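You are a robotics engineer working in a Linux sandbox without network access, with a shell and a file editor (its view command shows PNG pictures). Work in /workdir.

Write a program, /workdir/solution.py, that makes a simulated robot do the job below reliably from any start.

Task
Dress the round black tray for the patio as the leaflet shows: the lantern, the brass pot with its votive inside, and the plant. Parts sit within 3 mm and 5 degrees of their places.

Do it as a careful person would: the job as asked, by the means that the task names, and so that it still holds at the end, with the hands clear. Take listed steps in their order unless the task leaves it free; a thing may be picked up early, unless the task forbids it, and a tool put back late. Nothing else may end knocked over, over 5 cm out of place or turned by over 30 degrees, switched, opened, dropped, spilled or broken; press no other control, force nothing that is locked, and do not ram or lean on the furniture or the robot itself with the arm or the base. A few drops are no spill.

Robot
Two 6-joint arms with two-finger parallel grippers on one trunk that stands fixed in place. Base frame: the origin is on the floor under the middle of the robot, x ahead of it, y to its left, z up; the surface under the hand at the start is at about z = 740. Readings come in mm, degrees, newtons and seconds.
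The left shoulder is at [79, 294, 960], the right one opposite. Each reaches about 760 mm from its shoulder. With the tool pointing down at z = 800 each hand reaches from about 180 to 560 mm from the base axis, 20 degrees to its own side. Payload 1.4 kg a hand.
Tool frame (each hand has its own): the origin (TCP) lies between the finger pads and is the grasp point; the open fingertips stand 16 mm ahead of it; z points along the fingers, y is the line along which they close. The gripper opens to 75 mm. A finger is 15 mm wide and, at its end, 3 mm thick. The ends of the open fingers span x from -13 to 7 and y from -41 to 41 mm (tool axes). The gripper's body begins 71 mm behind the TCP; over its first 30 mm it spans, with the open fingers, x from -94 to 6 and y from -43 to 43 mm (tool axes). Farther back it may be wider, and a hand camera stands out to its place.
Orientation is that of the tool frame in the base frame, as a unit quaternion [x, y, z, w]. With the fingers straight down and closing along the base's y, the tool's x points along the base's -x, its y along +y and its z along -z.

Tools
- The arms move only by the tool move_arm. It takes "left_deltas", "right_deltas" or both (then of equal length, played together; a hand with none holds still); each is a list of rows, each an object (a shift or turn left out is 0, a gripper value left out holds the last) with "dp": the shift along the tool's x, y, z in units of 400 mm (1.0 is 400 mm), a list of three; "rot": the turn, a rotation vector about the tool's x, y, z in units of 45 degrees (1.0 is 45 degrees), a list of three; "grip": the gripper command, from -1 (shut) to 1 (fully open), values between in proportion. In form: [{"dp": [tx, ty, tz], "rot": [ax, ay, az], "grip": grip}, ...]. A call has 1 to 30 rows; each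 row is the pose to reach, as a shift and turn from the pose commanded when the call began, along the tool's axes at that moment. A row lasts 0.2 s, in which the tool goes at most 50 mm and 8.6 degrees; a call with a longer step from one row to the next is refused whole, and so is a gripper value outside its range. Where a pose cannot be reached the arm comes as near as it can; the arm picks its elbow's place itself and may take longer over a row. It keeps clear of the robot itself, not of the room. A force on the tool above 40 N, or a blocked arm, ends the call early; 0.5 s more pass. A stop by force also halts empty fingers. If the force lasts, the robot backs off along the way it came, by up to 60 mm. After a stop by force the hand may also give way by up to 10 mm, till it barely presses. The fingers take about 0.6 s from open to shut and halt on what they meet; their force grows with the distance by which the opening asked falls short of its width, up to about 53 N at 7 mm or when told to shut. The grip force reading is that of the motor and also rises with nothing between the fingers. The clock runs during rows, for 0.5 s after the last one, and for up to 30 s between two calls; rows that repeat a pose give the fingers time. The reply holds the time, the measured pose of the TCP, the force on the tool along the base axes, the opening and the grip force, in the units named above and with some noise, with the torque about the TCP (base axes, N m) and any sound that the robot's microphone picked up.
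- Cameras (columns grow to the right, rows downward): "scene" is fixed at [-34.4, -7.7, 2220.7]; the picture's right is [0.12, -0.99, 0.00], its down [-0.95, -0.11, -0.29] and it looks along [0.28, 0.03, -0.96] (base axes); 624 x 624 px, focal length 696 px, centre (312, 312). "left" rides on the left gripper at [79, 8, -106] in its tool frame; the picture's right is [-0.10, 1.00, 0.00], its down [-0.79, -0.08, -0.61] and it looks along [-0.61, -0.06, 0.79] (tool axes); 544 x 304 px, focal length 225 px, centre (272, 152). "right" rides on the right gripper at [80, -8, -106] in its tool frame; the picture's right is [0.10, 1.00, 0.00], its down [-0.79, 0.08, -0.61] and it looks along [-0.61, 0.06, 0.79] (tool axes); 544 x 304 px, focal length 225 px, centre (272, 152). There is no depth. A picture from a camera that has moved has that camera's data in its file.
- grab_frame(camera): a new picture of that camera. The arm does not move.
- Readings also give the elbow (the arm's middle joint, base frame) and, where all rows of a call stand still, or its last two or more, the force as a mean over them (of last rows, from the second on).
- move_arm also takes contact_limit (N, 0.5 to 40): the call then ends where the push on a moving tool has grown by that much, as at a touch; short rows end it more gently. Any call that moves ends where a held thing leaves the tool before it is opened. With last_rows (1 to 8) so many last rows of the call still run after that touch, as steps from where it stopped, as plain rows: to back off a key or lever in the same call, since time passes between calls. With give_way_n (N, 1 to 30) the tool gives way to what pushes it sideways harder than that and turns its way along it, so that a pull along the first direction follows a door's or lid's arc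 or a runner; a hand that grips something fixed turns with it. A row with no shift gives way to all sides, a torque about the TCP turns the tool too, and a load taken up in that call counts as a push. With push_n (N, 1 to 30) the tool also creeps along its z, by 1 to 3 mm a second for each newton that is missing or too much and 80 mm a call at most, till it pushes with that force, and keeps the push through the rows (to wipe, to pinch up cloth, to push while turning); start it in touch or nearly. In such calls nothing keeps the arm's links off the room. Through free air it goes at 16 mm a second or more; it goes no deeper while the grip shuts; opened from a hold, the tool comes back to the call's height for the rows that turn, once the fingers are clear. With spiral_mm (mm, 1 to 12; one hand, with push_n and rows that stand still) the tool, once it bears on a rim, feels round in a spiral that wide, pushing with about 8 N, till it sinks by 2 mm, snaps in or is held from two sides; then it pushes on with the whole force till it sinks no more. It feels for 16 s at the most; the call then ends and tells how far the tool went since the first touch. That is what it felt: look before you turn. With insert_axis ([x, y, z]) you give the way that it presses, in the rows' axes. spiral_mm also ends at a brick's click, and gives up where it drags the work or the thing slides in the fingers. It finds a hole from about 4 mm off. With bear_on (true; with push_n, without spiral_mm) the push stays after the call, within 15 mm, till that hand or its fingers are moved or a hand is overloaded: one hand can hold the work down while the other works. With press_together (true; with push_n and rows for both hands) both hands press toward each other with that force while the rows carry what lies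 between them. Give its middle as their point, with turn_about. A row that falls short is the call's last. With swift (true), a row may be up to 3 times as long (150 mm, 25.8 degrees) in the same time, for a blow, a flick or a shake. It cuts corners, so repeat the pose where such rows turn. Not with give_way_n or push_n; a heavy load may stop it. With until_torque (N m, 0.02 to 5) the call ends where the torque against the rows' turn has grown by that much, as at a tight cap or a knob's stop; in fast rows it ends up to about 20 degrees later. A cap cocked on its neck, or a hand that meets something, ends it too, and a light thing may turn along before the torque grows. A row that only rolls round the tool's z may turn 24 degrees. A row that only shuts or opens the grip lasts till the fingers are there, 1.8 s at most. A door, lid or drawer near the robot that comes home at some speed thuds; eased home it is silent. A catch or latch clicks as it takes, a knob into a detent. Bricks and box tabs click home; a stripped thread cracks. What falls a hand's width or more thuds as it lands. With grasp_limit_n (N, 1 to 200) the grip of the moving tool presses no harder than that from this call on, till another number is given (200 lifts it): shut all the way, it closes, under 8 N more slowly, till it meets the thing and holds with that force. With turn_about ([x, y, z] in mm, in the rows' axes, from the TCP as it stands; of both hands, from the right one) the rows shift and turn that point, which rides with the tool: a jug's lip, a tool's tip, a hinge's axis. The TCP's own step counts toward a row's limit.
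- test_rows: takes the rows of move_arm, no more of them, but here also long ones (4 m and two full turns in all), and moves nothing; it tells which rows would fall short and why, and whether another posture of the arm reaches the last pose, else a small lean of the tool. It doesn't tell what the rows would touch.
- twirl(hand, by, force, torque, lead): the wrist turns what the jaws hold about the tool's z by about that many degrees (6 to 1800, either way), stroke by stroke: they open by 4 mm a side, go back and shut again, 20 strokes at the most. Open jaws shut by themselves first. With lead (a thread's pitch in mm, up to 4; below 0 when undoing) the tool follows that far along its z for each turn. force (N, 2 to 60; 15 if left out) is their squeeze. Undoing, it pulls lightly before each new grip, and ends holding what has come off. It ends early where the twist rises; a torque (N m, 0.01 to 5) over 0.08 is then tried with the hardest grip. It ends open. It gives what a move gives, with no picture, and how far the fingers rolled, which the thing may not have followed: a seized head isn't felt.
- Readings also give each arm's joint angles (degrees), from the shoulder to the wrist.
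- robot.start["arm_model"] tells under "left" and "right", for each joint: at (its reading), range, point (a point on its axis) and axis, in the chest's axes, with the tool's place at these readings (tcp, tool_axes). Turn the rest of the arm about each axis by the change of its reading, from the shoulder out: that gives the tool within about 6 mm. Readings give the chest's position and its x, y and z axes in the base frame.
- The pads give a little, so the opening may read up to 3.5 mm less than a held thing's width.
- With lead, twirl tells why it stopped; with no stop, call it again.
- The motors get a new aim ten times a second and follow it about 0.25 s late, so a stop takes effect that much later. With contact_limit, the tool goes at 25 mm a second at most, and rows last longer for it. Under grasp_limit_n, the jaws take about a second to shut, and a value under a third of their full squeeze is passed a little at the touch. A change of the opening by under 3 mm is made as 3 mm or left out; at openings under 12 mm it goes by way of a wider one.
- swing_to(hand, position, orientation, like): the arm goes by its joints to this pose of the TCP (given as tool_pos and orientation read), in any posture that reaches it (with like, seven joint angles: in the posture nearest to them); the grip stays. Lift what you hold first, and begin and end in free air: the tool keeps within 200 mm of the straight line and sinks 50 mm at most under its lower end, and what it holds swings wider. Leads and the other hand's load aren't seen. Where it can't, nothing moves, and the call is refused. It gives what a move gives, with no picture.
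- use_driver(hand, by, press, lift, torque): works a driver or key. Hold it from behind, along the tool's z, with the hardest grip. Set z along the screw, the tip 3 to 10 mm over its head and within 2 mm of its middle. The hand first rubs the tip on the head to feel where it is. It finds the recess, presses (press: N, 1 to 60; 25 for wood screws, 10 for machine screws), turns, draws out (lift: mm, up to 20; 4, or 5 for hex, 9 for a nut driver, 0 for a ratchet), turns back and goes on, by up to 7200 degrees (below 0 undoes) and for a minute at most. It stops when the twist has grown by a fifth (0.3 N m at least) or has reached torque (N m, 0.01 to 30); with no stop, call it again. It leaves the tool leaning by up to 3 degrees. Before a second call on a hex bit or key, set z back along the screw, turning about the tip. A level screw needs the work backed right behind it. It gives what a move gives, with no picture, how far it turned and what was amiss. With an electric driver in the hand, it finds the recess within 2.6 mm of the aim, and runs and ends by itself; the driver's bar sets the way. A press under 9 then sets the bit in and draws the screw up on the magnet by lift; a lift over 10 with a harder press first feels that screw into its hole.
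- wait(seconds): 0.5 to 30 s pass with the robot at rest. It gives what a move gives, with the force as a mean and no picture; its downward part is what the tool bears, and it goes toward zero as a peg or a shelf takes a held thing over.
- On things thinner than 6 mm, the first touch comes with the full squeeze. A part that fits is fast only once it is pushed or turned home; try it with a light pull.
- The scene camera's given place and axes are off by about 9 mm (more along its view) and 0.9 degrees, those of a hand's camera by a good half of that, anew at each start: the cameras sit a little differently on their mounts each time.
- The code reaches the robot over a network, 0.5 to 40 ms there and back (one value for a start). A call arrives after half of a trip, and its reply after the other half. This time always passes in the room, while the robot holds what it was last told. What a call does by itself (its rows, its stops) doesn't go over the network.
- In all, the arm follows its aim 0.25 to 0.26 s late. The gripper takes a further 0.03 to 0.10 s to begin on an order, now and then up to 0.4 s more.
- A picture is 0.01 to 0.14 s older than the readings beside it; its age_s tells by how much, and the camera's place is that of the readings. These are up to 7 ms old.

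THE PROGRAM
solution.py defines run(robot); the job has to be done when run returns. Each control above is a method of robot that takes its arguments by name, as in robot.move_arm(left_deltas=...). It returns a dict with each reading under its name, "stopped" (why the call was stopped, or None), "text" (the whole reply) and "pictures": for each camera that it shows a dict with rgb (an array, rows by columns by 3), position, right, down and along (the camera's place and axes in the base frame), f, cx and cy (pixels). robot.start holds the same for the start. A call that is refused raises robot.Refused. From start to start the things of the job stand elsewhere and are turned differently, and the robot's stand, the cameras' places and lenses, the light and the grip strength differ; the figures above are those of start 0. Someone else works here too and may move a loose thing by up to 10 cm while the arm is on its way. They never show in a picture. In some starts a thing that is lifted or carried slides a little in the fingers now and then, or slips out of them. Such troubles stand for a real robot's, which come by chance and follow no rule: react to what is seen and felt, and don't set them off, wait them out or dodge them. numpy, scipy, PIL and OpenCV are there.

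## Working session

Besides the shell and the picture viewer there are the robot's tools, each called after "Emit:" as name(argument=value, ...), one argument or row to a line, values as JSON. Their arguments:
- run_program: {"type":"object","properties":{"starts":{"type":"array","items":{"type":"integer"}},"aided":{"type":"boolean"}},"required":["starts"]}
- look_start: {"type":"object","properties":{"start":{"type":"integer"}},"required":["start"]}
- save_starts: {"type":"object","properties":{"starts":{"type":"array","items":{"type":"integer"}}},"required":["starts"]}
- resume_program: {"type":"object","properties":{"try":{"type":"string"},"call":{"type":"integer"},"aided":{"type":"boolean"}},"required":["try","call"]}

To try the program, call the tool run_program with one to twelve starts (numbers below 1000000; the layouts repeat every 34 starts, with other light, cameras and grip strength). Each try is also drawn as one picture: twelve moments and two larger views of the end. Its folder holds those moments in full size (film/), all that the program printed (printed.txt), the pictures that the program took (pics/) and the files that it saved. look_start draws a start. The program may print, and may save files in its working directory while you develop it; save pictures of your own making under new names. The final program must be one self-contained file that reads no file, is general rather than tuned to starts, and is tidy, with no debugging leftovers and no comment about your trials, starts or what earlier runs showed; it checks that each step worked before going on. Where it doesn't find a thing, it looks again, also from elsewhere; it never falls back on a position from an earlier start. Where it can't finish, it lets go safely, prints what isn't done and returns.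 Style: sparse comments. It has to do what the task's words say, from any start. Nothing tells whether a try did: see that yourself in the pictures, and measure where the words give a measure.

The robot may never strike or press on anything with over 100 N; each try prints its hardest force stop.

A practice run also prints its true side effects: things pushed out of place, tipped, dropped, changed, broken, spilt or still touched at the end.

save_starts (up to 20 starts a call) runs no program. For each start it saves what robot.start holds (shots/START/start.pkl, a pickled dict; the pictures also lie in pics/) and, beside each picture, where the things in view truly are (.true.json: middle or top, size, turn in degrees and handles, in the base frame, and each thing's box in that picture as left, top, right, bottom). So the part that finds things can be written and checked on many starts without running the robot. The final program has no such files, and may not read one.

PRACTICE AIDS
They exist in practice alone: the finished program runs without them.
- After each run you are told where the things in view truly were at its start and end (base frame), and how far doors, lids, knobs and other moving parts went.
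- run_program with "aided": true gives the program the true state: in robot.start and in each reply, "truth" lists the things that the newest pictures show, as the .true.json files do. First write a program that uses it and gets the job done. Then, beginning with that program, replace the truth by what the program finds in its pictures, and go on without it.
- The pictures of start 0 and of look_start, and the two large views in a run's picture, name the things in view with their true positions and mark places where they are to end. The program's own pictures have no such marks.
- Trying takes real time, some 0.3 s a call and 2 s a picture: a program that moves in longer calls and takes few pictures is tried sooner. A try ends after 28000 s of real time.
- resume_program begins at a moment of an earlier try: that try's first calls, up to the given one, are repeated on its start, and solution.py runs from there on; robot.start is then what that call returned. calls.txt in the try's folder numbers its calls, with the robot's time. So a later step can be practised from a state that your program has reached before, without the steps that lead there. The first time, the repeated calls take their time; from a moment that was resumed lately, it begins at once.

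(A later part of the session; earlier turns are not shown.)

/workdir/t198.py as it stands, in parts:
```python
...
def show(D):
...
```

Emit:
run_program(
  starts=[672,673,674,675,676,677,678,679,680,681],
)

```text
start 672: the program ran to its end; ended at 1214 s after 658 calls; force stops 0; side effects: none; picture: runs/061_start672/film.png
truly, at the start (base frame, mm): round tray middle [436.0, 6.0, 750.0], turned -91.0 degrees; lantern base middle [356.0, 259.0, 754.0], turned 82.0 degrees; battery candle middle [529.0, 212.0, 785.0], turned 4.0 degrees; lattice sleeve middle [537.0, 422.0, 815.0], turned 155.0 degrees; lantern lid middle [265.0, 407.0, 761.0], turned -89.0 degrees; brass pot middle [292.0, -253.0, 771.0], turned -60.0 degrees; scented votive middle [487.0, 287.0, 762.0], turned 147.0 degrees; pot lid middle [292.0, -486.0, 762.0], turned -161.0 degrees; round planter middle [455.0, -260.0, 789.0], turned -90.0 degrees; boxwood sprig middle [349.0, -365.0, 762.0], turned 10.0 degrees; boxwood sprig middle [681.0, -311.0, 762.0], turned -120.0 degrees; boxwood sprig middle [623.0, -439.0, 762.0], turned -102.0 degrees; boxwood sprig middle [432.0, -521.0, 762.0], turned -116.0 degrees; face panel middle [330.0, -670.0, 756.0], turned -90.0 degrees; sprig block middle [460.0, -410.0, 760.0], turned -90.0 degrees; panel rest middle [330.0, -670.0, 746.0], turned -90.0 degrees
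truly, at the end (base frame, mm): round tray middle [436.0, 6.0, 750.0], turned -91.0 degrees; lantern base middle [507.0, 54.0, 759.0], turned 62.0 degrees; lattice sleeve middle [507.0, 54.0, 827.0], turned 122.0 degrees; lantern lid middle [506.0, 54.0, 916.0], turned 171.0 degrees; brass pot middle [359.0, 41.0, 776.0], turned -57.0 degrees; pot lid middle [359.0, 41.0, 822.0], turned -71.0 degrees; round planter middle [444.0, -79.0, 794.0], turned -90.0 degrees; boxwood sprig middle [469.0, -54.0, 858.0], turned 108.0 degrees; boxwood sprig middle [420.0, -54.0, 858.0], turned 94.0 degrees; boxwood sprig middle [468.0, -103.0, 858.0], turned 177.0 degrees; boxwood sprig middle [420.0, -104.0, 858.0], turned 114.0 degrees; face panel middle [330.0, -670.0, 756.0], turned -90.0 degrees; panel rest middle [330.0, -670.0, 746.0], turned -90.0 degrees; time plate middle [370.0, 645.0, 758.0], turned -90.0 degrees; day plate middle [435.0, 620.0, 758.0], turned -90.0 degrees; sprig block middle [461.0, -409.0, 760.0], turned -90.0 degrees
The tray is dressed.

start 673: the program ran to its end; ended at 1266 s after 688 calls; force stops 0; side effects: none; picture: runs/061_start673/film.png
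truly, at the start (base frame, mm): round tray middle [338.0, -65.0, 750.0], turned -89.0 degrees; lantern base middle [260.0, 207.0, 754.0], turned -86.0 degrees; battery candle middle [397.0, 214.0, 785.0], turned 44.0 degrees; lattice sleeve middle [486.0, 364.0, 815.0], turned -156.0 degrees; lantern lid middle [281.0, 355.0, 761.0], turned -94.0 degrees; brass pot middle [224.0, -340.0, 771.0], turned 75.0 degrees; scented votive middle [444.0, 143.0, 762.0], turned -85.0 degrees; pot lid middle [224.0, -482.0, 762.0], turned -174.0 degrees; round planter middle [405.0, -310.0, 789.0], turned -90.0 degrees; boxwood sprig middle [413.0, -504.0, 802.0], turned 138.0 degrees; boxwood sprig middle [439.0, -416.0, 815.0], turned -77.0 degrees; boxwood sprig middle [551.0, -335.0, 762.0], turned -31.0 degrees; boxwood sprig middle [586.0, -531.0, 762.0], turned -40.0 degrees; sprig block middle [407.0, -466.0, 760.0], turned -77.0 degrees; tray leaflet middle [632.0, 36.0, 873.0], turned -90.0 degrees
truly, at the end (base frame, mm): round tray middle [338.0, -65.0, 750.0], turned -89.0 degrees; lantern base middle [408.0, -17.0, 759.0], turned -75.0 degrees; lattice sleeve middle [408.0, -18.0, 827.0], turned 152.0 degrees; lantern lid middle [407.0, -17.0, 916.0], turned -174.0 degrees; brass pot middle [262.0, -29.0, 776.0], turned 93.0 degrees; pot lid middle [261.0, -29.0, 822.0], turned -54.0 degrees; round planter middle [344.0, -151.0, 794.0], turned -90.0 degrees; boxwood sprig middle [320.0, -126.0, 858.0], turned 163.0 degrees; boxwood sprig middle [320.0, -175.0, 858.0], turned -6.0 degrees; boxwood sprig middle [369.0, -175.0, 858.0], turned 145.0 degrees; boxwood sprig middle [369.0, -123.0, 858.0], turned 72.0 degrees; time plate middle [320.0, 595.0,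 758.0], turned -90.0 degrees; face panel middle [280.0, -720.0, 756.0], turned -90.0 degrees; day plate middle [385.0, 570.0, 758.0], turned -90.0 degrees; panel rest middle [280.0, -720.0, 746.0], turned -90.0 degrees; sprig block middle [407.0, -466.0, 760.0], turned -77.0 degrees
The tray is dressed.

start 674: the program ran to its end; ended at 1151 s after 636 calls; force stops 0; side effects: none; picture: runs/061_start674/film.png
truly, at the start (base frame, mm): round tray middle [364.0, 39.0, 750.0], turned -86.0 degrees; lantern base middle [277.0, 305.0, 754.0], turned -95.0 degrees; battery candle middle [489.0, 311.0, 785.0], turned 152.0 degrees; lattice sleeve middle [402.0, 455.0, 815.0], turned -69.0 degrees; lantern lid middle [216.0, 443.0, 761.0], turned -91.0 degrees; brass pot middle [222.0, -235.0, 771.0], turned -88.0 degrees; scented votive middle [409.0, 339.0, 762.0], turned -137.0 degrees; pot lid middle [220.0, -398.0, 762.0], turned -100.0 degrees; round planter middle [404.0, -218.0, 789.0], turned -89.0 degrees; boxwood sprig middle [544.0, -339.0, 763.0], turned -97.0 degrees; boxwood sprig middle [344.0, -442.0, 762.0], turned -106.0 degrees; boxwood sprig middle [444.0, -473.0, 763.0], turned 100.0 degrees; boxwood sprig middle [641.0, -186.0, 762.0], turned -136.0 degrees; sprig block middle [418.0, -353.0, 760.0], turned -84.0 degrees; face panel middle [280.0, -620.0, 756.0], turned -90.0 degrees; panel rest middle [280.0, -620.0, 746.0], turned -90.0 degrees
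truly, at the end (base frame, mm): round tray middle [364.0, 39.0, 750.0], turned -86.0 degrees; lantern base middle [433.0, 88.0, 759.0], turned -95.0 degrees; lattice sleeve middle [434.0, 88.0, 827.0], turned -119.0 degrees; lantern lid middle [433.0, 88.0, 916.0], turned -71.0 degrees; brass pot middle [287.0, 76.0, 776.0], turned -57.0 degrees; pot lid middle [288.0, 75.0, 822.0], turned -99.0 degrees; round planter middle [371.0, -46.0, 794.0], turned -90.0 degrees; boxwood sprig middle [348.0, -20.0, 858.0], turned 37.0 degrees; boxwood sprig middle [397.0, -70.0, 858.0], turned 113.0 degrees; boxwood sprig middle [396.0, -22.0, 858.0], turned -163.0 degrees; boxwood sprig middle [347.0, -70.0, 858.0], turned -45.0 degrees; face panel middle [280.0, -620.0, 756.0], turned -90.0 degrees; panel rest middle [280.0, -620.0, 746.0], turned -90.0 degrees; time plate middle [320.0, 695.0, 758.0], turned -90.0 degrees; day plate middle [385.0, 670.0, 758.0], turned -90.0 degrees; letterbox hatch middle [420.0, -620.0, 753.0], turned -90.0 degrees
The tray is dressed.

start 675: the program ran to its end; ended at 1369 s after 739 calls; force stops 0; side effects: none; picture: runs/061_start675/film.png
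truly, at the start (base frame, mm): round tray middle [324.0, -9.0, 750.0], turned -92.0 degrees; lantern base middle [224.0, 245.0, 754.0], turned 180.0 degrees; battery candle middle [335.0, 305.0, 785.0], turned -86.0 degrees; lattice sleeve middle [498.0, 380.0, 815.0], turned 58.0 degrees; lantern lid middle [216.0, 413.0, 761.0], turned -12.0 degrees; brass pot middle [228.0, -260.0, 771.0], turned -86.0 degrees; scented votive middle [519.0, 199.0, 762.0], turned 165.0 degrees; pot lid middle [244.0, -399.0, 762.0], turned -88.0 degrees; round planter middle [382.0, -265.0, 789.0], turned -87.0 degrees; boxwood sprig middle [269.0, -519.0, 762.0], turned -110.0 degrees; boxwood sprig middle [524.0, -413.0, 762.0], turned 158.0 degrees; boxwood sprig middle [493.0, -207.0, 762.0], turned -174.0 degrees; boxwood sprig middle [450.0, -450.0, 815.0], turned -90.0 degrees; face panel middle [280.0, -670.0, 756.0], turned -90.0 degrees; sprig block middle [410.0, -410.0, 760.0], turned -90.0 degrees; panel rest middle [280.0, -670.0, 746.0], turned -90.0 degrees
truly, at the end (base frame, mm): round tray middle [324.0, -9.0, 750.0], turned -92.0 degrees; lantern base middle [395.0, 38.0, 759.0], turned -111.0 degrees; lattice sleeve middle [394.0, 39.0, 827.0], turned 10.0 degrees; lantern lid middle [393.0, 39.0, 916.0], turned 8.0 degrees; brass pot middle [248.0, 26.0, 776.0], turned -53.0 degrees; pot lid middle [247.0, 26.0, 822.0], turned 22.0 degrees; round planter middle [332.0, -94.0, 794.0], turned 0.0 degrees; boxwood sprig middle [308.0, -69.0, 858.0], turned 125.0 degrees; boxwood sprig middle [357.0, -68.0, 858.0], turned 148.0 degrees; boxwood sprig middle [359.0, -118.0, 858.0], turned 161.0 degrees; boxwood sprig middle [308.0, -117.0, 858.0], turned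 -21.0 degrees; face panel middle [280.0, -670.0, 756.0], turned -90.0 degrees; time plate middle [320.0, 645.0, 758.0], turned -90.0 degrees; panel rest middle [280.0, -670.0, 746.0], turned -90.0 degrees; day plate middle [385.0, 620.0, 758.0], turned -90.0 degrees; sprig block middle [410.0, -410.0, 760.0], turned -90.0 degrees
The tray is dressed.

start 676: the program ran to its end; ended at 1256 s after 702 calls; force stops 0; side effects: none; picture: runs/061_start676/film.png
truly, at the start (base frame, mm): round tray middle [345.0, 45.0, 750.0], turned -90.0 degrees; lantern base middle [212.0, 311.0, 754.0], turned -84.0 degrees; battery candle middle [497.0, 429.0, 785.0], turned -118.0 degrees; lattice sleeve middle [403.0, 307.0, 815.0], turned -155.0 degrees; lantern lid middle [286.0, 472.0, 761.0], turned -52.0 degrees; brass pot middle [227.0, -211.0, 771.0], turned -90.0 degrees; scented votive middle [554.0, 293.0, 762.0], turned -135.0 degrees; pot lid middle [222.0, -348.0, 762.0], turned -78.0 degrees; round planter middle [371.0, -214.0, 789.0], turned 104.0 degrees; boxwood sprig middle [344.0, -355.0, 802.0], turned -32.0 degrees; boxwood sprig middle [453.0, -321.0, 815.0], turned -90.0 degrees; boxwood sprig middle [386.0, -467.0, 762.0], turned -55.0 degrees; boxwood sprig middle [641.0, -370.0, 762.0], turned -53.0 degrees; sprig block middle [410.0, -360.0, 760.0], turned -90.0 degrees; day plate middle [385.0, 670.0, 758.0], turned -90.0 degrees; time plate middle [320.0, 695.0, 758.0], turned -90.0 degrees
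truly, at the end (base frame, mm): round tray middle [345.0, 45.0, 750.0], turned -90.0 degrees; lantern base middle [415.0, 93.0, 759.0], turned -94.0 degrees; battery candle middle [414.0, 93.0, 797.0], turned -169.0 degrees; lattice sleeve middle [415.0, 93.0, 827.0], turned 175.0 degrees; lantern lid middle [416.0, 92.0, 916.0], turned -123.0 degrees; brass pot middle [268.0, 81.0, 776.0], turned -66.0 degrees; pot lid middle [268.0, 80.0, 822.0], turned -78.0 degrees; round planter middle [351.0, -40.0, 794.0], turned 90.0 degrees; boxwood sprig middle [377.0, -15.0, 858.0], turned 60.0 degrees; boxwood sprig middle [328.0, -63.0, 858.0], turned -38.0 degrees; boxwood sprig middle [327.0, -14.0, 858.0], turned 138.0 degrees; boxwood sprig middle [378.0, -63.0, 858.0], turned 145.0 degrees; face panel middle [280.0, -620.0, 756.0], turned -90.0 degrees; panel rest middle [280.0, -620.0, 746.0], turned -90.0 degrees; time plate middle [320.0, 695.0, 758.0], turned -90.0 degrees; day plate middle [385.0, 670.0, 758.0], turned -90.0 degrees
The tray is dressed.

start 677: the program ran to its end; ended at 1298 s after 731 calls; force stops 0; side effects: none; picture: runs/061_start677/film.png
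truly, at the start (base frame, mm): round tray middle [395.0, 145.0, 750.0], turned -90.0 degrees; lantern base middle [292.0, 409.0, 754.0], turned -97.0 degrees; battery candle middle [462.0, 368.0, 785.0], turned -27.0 degrees; lattice sleeve middle [519.0, 515.0, 815.0], turned -180.0 degrees; lantern lid middle [314.0, 568.0, 761.0], turned 97.0 degrees; brass pot middle [303.0, -122.0, 771.0], turned -87.0 degrees; scented votive middle [548.0, 399.0, 762.0], turned 31.0 degrees; pot lid middle [304.0, -293.0, 762.0], turned 92.0 degrees; round planter middle [453.0, -120.0, 789.0], turned -83.0 degrees; boxwood sprig middle [598.0, -325.0, 763.0], turned -4.0 degrees; boxwood sprig middle [636.0, -223.0, 763.0], turned -135.0 degrees; boxwood sprig middle [686.0, -138.0, 762.0], turned -162.0 degrees; boxwood sprig middle [552.0, -445.0, 763.0], turned 10.0 degrees; face panel middle [330.0, -520.0, 756.0], turned -90.0 degrees; panel rest middle [330.0, -520.0, 746.0], turned -90.0 degrees; letterbox hatch middle [470.0, -520.0, 753.0], turned -90.0 degrees
truly, at the end (base frame, mm): round tray middle [395.0, 145.0, 750.0], turned -90.0 degrees; lantern base middle [465.0, 194.0, 759.0], turned -137.0 degrees; battery candle middle [464.0, 194.0, 797.0], turned -52.0 degrees; lattice sleeve middle [464.0, 194.0, 827.0], turned 148.0 degrees; lantern lid middle [464.0, 193.0, 916.0], turned 38.0 degrees; brass pot middle [318.0, 181.0, 776.0], turned -54.0 degrees; pot lid middle [317.0, 181.0, 822.0], turned 124.0 degrees; round planter middle [404.0, 60.0, 794.0], turned -90.0 degrees; boxwood sprig middle [429.0, 85.0, 858.0], turned 134.0 degrees; boxwood sprig middle [380.0, 84.0, 858.0], turned -178.0 degrees; boxwood sprig middle [429.0, 37.0, 858.0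], turned 176.0 degrees; boxwood sprig middle [379.0, 36.0, 858.0], turned -117.0 degrees; face panel middle [330.0, -520.0, 756.0], turned -90.0 degrees; panel rest middle [330.0, -520.0, 746.0], turned -90.0 degrees; letterbox hatch middle [468.0, -520.0, 753.0], turned -89.0 degrees; time plate middle [370.0, 795.0, 758.0], turned -90.0 degrees
The tray is dressed.

start 678: the program ran to its end; ended at 1314 s after 755 calls; force stops 0; side effects: none; picture: runs/061_start678/film.png
truly, at the start (base frame, mm): round tray middle [437.0, -22.0, 750.0], turned 92.0 degrees; lantern base middle [316.0, 235.0, 754.0], turned -81.0 degrees; battery candle middle [448.0, 211.0, 785.0], turned 4.0 degrees; lattice sleeve middle [618.0, 360.0, 815.0], turned -17.0 degrees; lantern lid middle [324.0, 409.0, 761.0], turned -77.0 degrees; brass pot middle [293.0, -275.0, 771.0], turned -94.0 degrees; scented votive middle [572.0, 194.0, 762.0], turned 100.0 degrees; pot lid middle [286.0, -408.0, 762.0], turned -92.0 degrees; round planter middle [452.0, -271.0, 789.0], turned -88.0 degrees; boxwood sprig middle [559.0, -469.0, 763.0], turned -143.0 degrees; boxwood sprig middle [700.0, -347.0, 762.0], turned -56.0 degrees; boxwood sprig middle [421.0, -488.0, 802.0], turned 157.0 degrees; boxwood sprig middle [280.0, -508.0, 762.0], turned 139.0 degrees; sprig block middle [439.0, -442.0, 760.0], turned -91.0 degrees
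truly, at the end (base frame, mm): round tray middle [437.0, -22.0, 750.0], turned 92.0 degrees; lantern base middle [507.0, 26.0, 759.0], turned -101.0 degrees; battery candle middle [506.0, 26.0, 797.0], turned -13.0 degrees; lattice sleeve middle [507.0, 26.0, 827.0], turned -56.0 degrees; lantern lid middle [507.0, 27.0, 916.0], turned -138.0 degrees; brass pot middle [360.0, 13.0, 776.0], turned -70.0 degrees; pot lid middle [360.0, 14.0, 822.0], turned -12.0 degrees; round planter middle [445.0, -107.0, 794.0], turned -90.0 degrees; boxwood sprig middle [421.0, -81.0, 858.0], turned 90.0 degrees; boxwood sprig middle [420.0, -132.0, 858.0], turned -53.0 degrees; boxwood sprig middle [469.0, -82.0, 858.0], turned 73.0 degrees; boxwood sprig middle [471.0, -131.0, 858.0], turned -166.0 degrees; face panel middle [330.0, -670.0, 756.0], turned -90.0 degrees; time plate middle [370.0, 645.0, 758.0], turned -90.0 degrees; panel rest middle [330.0, -670.0, 746.0], turned -90.0 degrees; sprig block middle [439.0, -442.0, 760.0], turned -91.0 degrees
The tray is dressed.

start 679: the program ran to its end; ended at 1306 s after 706 calls; force stops 0; side effects: none; picture: runs/061_start679/film.png
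truly, at the start (base frame, mm): round tray middle [443.0, 87.0, 750.0], turned -91.0 degrees; lantern base middle [293.0, 338.0, 754.0], turned -83.0 degrees; battery candle middle [598.0, 407.0, 785.0], turned -110.0 degrees; lattice sleeve middle [472.0, 511.0, 815.0], turned 79.0 degrees; lantern lid middle [278.0, 498.0, 761.0], turned -91.0 degrees; brass pot middle [283.0, -163.0, 771.0], turned -81.0 degrees; scented votive middle [424.0, 316.0, 762.0], turned 87.0 degrees; pot lid middle [267.0, -301.0, 762.0], turned -83.0 degrees; round planter middle [450.0, -166.0, 789.0], turned -90.0 degrees; boxwood sprig middle [676.0, -183.0, 762.0], turned 162.0 degrees; boxwood sprig middle [443.0, -418.0, 762.0], turned 121.0 degrees; boxwood sprig middle [420.0, -263.0, 803.0], turned 93.0 degrees; boxwood sprig middle [626.0, -138.0, 762.0], turned -44.0 degrees; face panel middle [330.0, -570.0, 756.0], turned -90.0 degrees; panel rest middle [330.0, -570.0, 746.0], turned -90.0 degrees; sprig block middle [460.0, -310.0, 760.0], turned -90.0 degrees
truly, at the end (base frame, mm): round tray middle [443.0, 87.0, 750.0], turned -91.0 degrees; lantern base middle [513.0, 135.0, 759.0], turned -113.0 degrees; lattice sleeve middle [512.0, 134.0, 827.0], turned 32.0 degrees; lantern lid middle [511.0, 135.0, 916.0], turned -161.0 degrees; brass pot middle [365.0, 122.0, 776.0], turned -44.0 degrees; pot lid middle [366.0, 121.0, 822.0], turned 17.0 degrees; round planter middle [450.0, 1.0, 794.0], turned -90.0 degrees; boxwood sprig middle [475.0, 26.0, 858.0], turned -115.0 degrees; boxwood sprig middle [425.0, -23.0, 858.0], turned -174.0 degrees; boxwood sprig middle [474.0, -23.0, 858.0], turned 84.0 degrees; boxwood sprig middle [427.0, 27.0, 858.0], turned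 158.0 degrees; face panel middle [330.0, -570.0, 756.0], turned -90.0 degrees; panel rest middle [330.0, -570.0, 746.0], turned -90.0 degrees; time plate middle [370.0, 745.0, 758.0], turned -90.0 degrees; letterbox hatch middle [470.0, -570.0, 753.0], turned -90.0 degrees
The tray is dressed.

start 680: the program ran to its end; ended at 1243 s after 673 calls; force stops 0; side effects: none; picture: runs/061_start680/film.png
truly, at the start (base frame, mm): round tray middle [345.0, 45.0, 750.0], turned -90.0 degrees; lantern base middle [237.0, 296.0, 754.0], turned -89.0 degrees; battery candle middle [556.0, 369.0, 785.0], turned -37.0 degrees; lattice sleeve middle [396.0, 442.0, 815.0], turned -142.0 degrees; brass pot middle [224.0, -193.0, 771.0], turned 2.0 degrees; scented votive middle [368.0, 277.0, 762.0], turned 28.0 degrees; pot lid middle [239.0, -432.0, 762.0], turned -163.0 degrees; round planter middle [368.0, -211.0, 789.0], turned -21.0 degrees; boxwood sprig middle [594.0, -375.0, 763.0], turned 6.0 degrees; boxwood sprig middle [574.0, -221.0, 762.0], turned 127.0 degrees; boxwood sprig middle [203.0, -292.0, 762.0], turned 39.0 degrees; boxwood sprig middle [528.0, -315.0, 763.0], turned -135.0 degrees; sprig block middle [410.0, -360.0, 760.0], turned -90.0 degrees; tray leaflet middle [675.0, 59.0, 873.0], turned -91.0 degrees
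truly, at the end (base frame, mm): round tray middle [345.0, 45.0, 750.0], turned -90.0 degrees; lantern base middle [415.0, 94.0, 759.0], turned -69.0 degrees; lattice sleeve middle [416.0, 94.0, 827.0], turned 166.0 degrees; lantern lid middle [415.0, 94.0, 916.0], turned 170.0 degrees; brass pot middle [268.0, 81.0, 776.0], turned 27.0 degrees; pot lid middle [268.0, 81.0, 822.0], turned -43.0 degrees; round planter middle [352.0, -41.0, 794.0], turned 0.0 degrees; boxwood sprig middle [377.0, -65.0, 858.0], turned 143.0 degrees; boxwood sprig middle [327.0, -65.0, 858.0], turned 154.0 degrees; boxwood sprig middle [377.0, -16.0, 858.0], turned 144.0 degrees; boxwood sprig middle [328.0, -16.0, 858.0], turned 135.0 degrees; face panel middle [280.0, -620.0, 756.0], turned -90.0 degrees; panel rest middle [280.0, -620.0, 746.0], turned -90.0 degrees; time plate middle [320.0, 695.0, 758.0], turned -90.0 degrees; day plate middle [385.0, 670.0, 758.0], turned -90.0 degrees; letterbox hatch middle [420.0, -620.0, 753.0], turned -90.0 degrees
The tray is dressed.

start 681: the program ran to its end; ended at 1502 s after 852 calls; force stops 0; side effects: none; picture: runs/061_start681/film.png
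truly, at the start (base frame, mm): round tray middle [443.0, 54.0, 750.0], turned -91.0 degrees; lantern base middle [298.0, 307.0, 754.0], turned -91.0 degrees; battery candle middle [500.0, 277.0, 785.0], turned 44.0 degrees; lattice sleeve middle [545.0, 404.0, 815.0], turned -59.0 degrees; lantern lid middle [286.0, 465.0, 761.0], turned -88.0 degrees; brass pot middle [299.0, -192.0, 771.0], turned 88.0 degrees; scented votive middle [427.0, 396.0, 762.0], turned -7.0 degrees; pot lid middle [300.0, -413.0, 762.0], turned 165.0 degrees; round planter middle [691.0, -277.0, 789.0], turned 142.0 degrees; boxwood sprig middle [446.0, -246.0, 762.0], turned 108.0 degrees; boxwood sprig middle [536.0, -154.0, 762.0], turned -86.0 degrees; boxwood sprig middle [430.0, -465.0, 762.0], turned 116.0 degrees; boxwood sprig middle [656.0, -466.0, 762.0], turned -140.0 degrees; face panel middle [330.0, -620.0, 756.0], turned -90.0 degrees; panel rest middle [330.0, -620.0, 746.0], turned -90.0 degrees; sprig block middle [460.0, -360.0, 760.0], turned -90.0 degrees
truly, at the end (base frame, mm): round tray middle [443.0, 54.0, 750.0], turned -91.0 degrees; lantern base middle [512.0, 101.0, 759.0], turned -101.0 degrees; battery candle middle [513.0, 102.0, 797.0], turned 30.0 degrees; lattice sleeve middle [513.0, 102.0, 827.0], turned -93.0 degrees; lantern lid middle [513.0, 102.0, 916.0], turned -157.0 degrees; brass pot middle [365.0, 90.0, 776.0], turned 116.0 degrees; pot lid middle [365.0, 89.0, 822.0], turned -121.0 degrees; round planter middle [451.0, -31.0, 794.0], turned -180.0 degrees; boxwood sprig middle [476.0, -6.0, 858.0], turned 115.0 degrees; boxwood sprig middle [476.0, -54.0, 858.0], turned 179.0 degrees; boxwood sprig middle [427.0, -54.0, 858.0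], turned -177.0 degrees; boxwood sprig middle [427.0, -6.0, 858.0], turned 126.0 degrees; face panel middle [330.0, -620.0, 756.0], turned -90.0 degrees; panel rest middle [330.0, -620.0, 746.0], turned -90.0 degrees; time plate middle [370.0, 695.0, 758.0], turned -90.0 degrees; day plate middle [435.0, 670.0, 758.0], turned -90.0 degrees
The tray is dressed.
```

```bash
cd /workdir && cat > t206.py <<'E'
import t198
t198.show({
672:dict(tray=(436,6),base=(507,54),sleeve=(507,54),llid=(506,54),pot=(359,41),plid=(359,41),planter=(444,-79,-90),s=[(469,-54),(420,-54),(468,-103),(420,-104)]),
673:dict(tray=(338,-65),base=(408,-17),sleeve=(408,-18),llid=(407,-17),pot=(262,-29),plid=(261,-29),planter=(344,-151,-90),s=[(320,-126),(320,-175),(369,-175),(369,-123)]),
674:dict(tray=(364,39),base=(433,88),sleeve=(434,88),llid=(433,88),pot=(287,76),plid=(288,75),planter=(371,-46,-90),s=[(348,-20),(397,-70),(396,-22),(347,-70)]),
675:dict(tray=(324,-9),base=(395,38),sleeve=(394,39),llid=(393,39),pot=(248,26),plid=(247,26),planter=(332,-94,0),s=[(308,-69),(357,-68),(359,-118),(308,-117)]),
676:dict(tray=(345,45),base=(415,93),candle=(414,93),sleeve=(415,93),llid=(416,92),pot=(268,81),plid=(268,80),planter=(351,-40,90),s=[(377,-15),(328,-63),(327,-14),(378,-63)]),
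677:dict(tray=(395,145),base=(465,194),candle=(464,194),sleeve=(464,194),llid=(464,193),pot=(318,181),plid=(317,181),planter=(404,60,-90),s=[(429,85),(380,84),(429,37),(379,36)]),
678:dict(tray=(437,-22),base=(507,26),candle=(506,26),sleeve=(507,26),llid=(507,27),pot=(360,13),plid=(360,14),planter=(445,-107,-90),s=[(421,-81),(420,-132),(469,-82),(471,-131)]),
679:dict(tray=(443,87),base=(513,135),sleeve=(512,134),llid=(511,135),pot=(365,122),plid=(366,121),planter=(450,1,-90),s=[(475,26),(425,-23),(474,-23),(427,27)]),
680:dict(tray=(345,45),base=(415,94),sleeve=(416,94),llid=(415,94),pot=(268,81),plid=(268,81),planter=(352,-41,0),s=[(377,-65),(327,-65),(377,-16),(328,-16)]),
681:dict(tray=(443,54),base=(512,101),candle=(513,102),sleeve=(513,102),llid=(513,102),pot=(365,90),plid=(365,89),planter=(451,-31,-180),s=[(476,-6),(476,-54),(427,-54),(427,-6)]),
})
E
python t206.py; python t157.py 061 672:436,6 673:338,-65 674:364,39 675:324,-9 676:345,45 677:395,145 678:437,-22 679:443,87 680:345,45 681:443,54
```

```text
672 planter 0.4 pot 0.9 plid 0.9 base 1.1 sleeve 1.1 llid 0.3 | sprigs vs planter [0.7 0.7 0.7 0.7] vs tray [0.8 0.8 0.3 1.1]
673 planter 2.1 pot 0.7 plid 0.4 base 0.3 sleeve 1.3 llid 0.9 | sprigs vs planter [0.7 0.7 0.7 3.5] vs tray [1.4 1.4 1.4 2.5]
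674 planter 0.8 pot 1.2 plid 0.7 base 1.1 sleeve 0.7 llid 1.1 | sprigs vs planter [2.1 1.6 0.7 0.7] vs tray [1.4 0.8 0.8 0.3]
675 planter 0.4 pot 1.1 plid 0.9 base 1.7 sleeve 0.3 llid 0.9 | sprigs vs planter [0.7 1.6 2.5 1.6] vs tray [0.8 1.4 2.8 1.4]
676 planter 1.7 pot 0.4 plid 0.9 base 0.3 candle 0.9 sleeve 0.3 llid 1.7 | sprigs vs planter [1.6 2.1 1.6 2.9] vs tray [0.3 1.2 1.7 1.4]
677 planter 1.3 pot 0.4 plid 1.3 base 0.7 candle 1.1 sleeve 1.1 llid 0.9 | sprigs vs planter [0.7 0.7 1.6 0.7] vs tray [1.8 2.  2.2 0.8]
678 planter 0.4 pot 0.9 plid 0.4 base 0.3 candle 0.9 sleeve 0.3 llid 0.7 | sprigs vs planter [1.6 0.7 0.7 1.6] vs tray [1.4 0.8 0.3 1.8]
679 planter 1.5 pot 1.5 plid 1.8 base 0.3 sleeve 1.6 llid 1.9 | sprigs vs planter [0.7 0.7 0.7 2.1] vs tray [0.8 1.4 1.4 0.8]
680 planter 1.5 pot 0.4 plid 0.4 base 0.7 sleeve 1.3 llid 0.7 | sprigs vs planter [0.7 0.7 0.7 0.7] vs tray [0.8 1.4 0.8 0.8]
681 planter 0.4 pot 1.3 plid 1.5 base 1.6 candle 0.3 sleeve 0.3 llid 0.3 | sprigs vs planter [0.7 1.6 1.6 0.7] vs tray [0.8 1.4 1.4 0.8]
```

View /workdir/tmp/sheet.png

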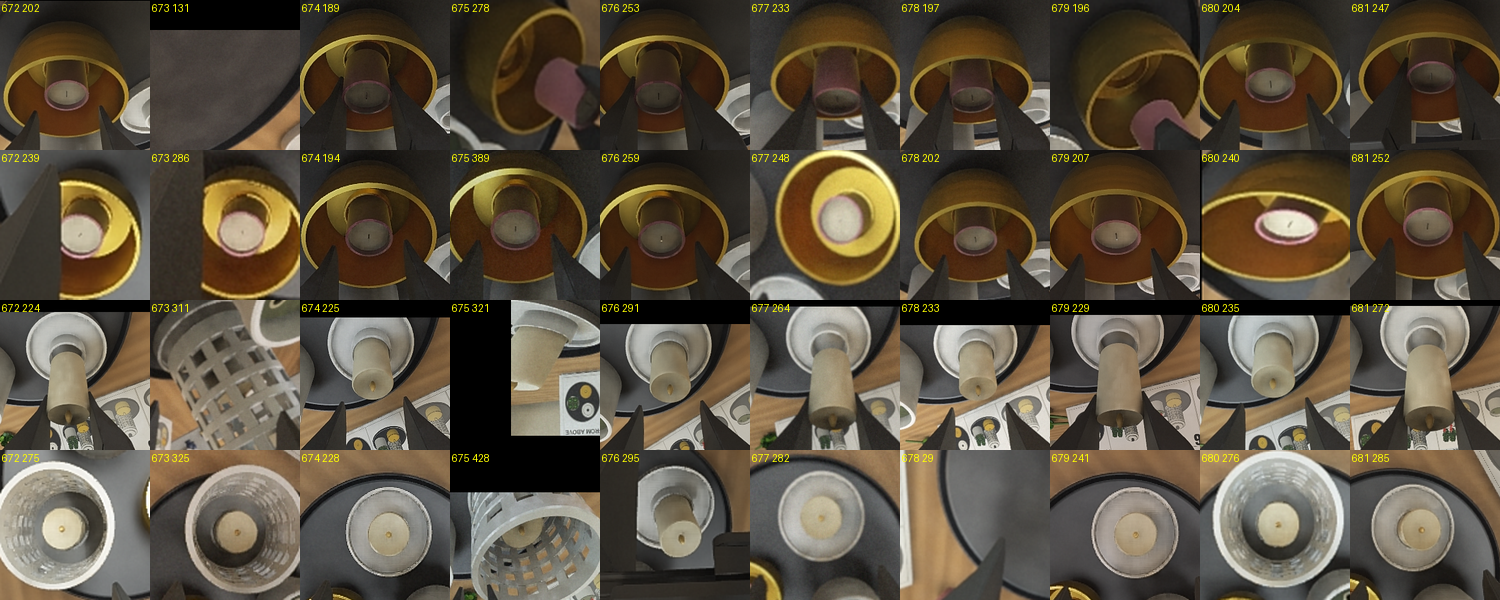

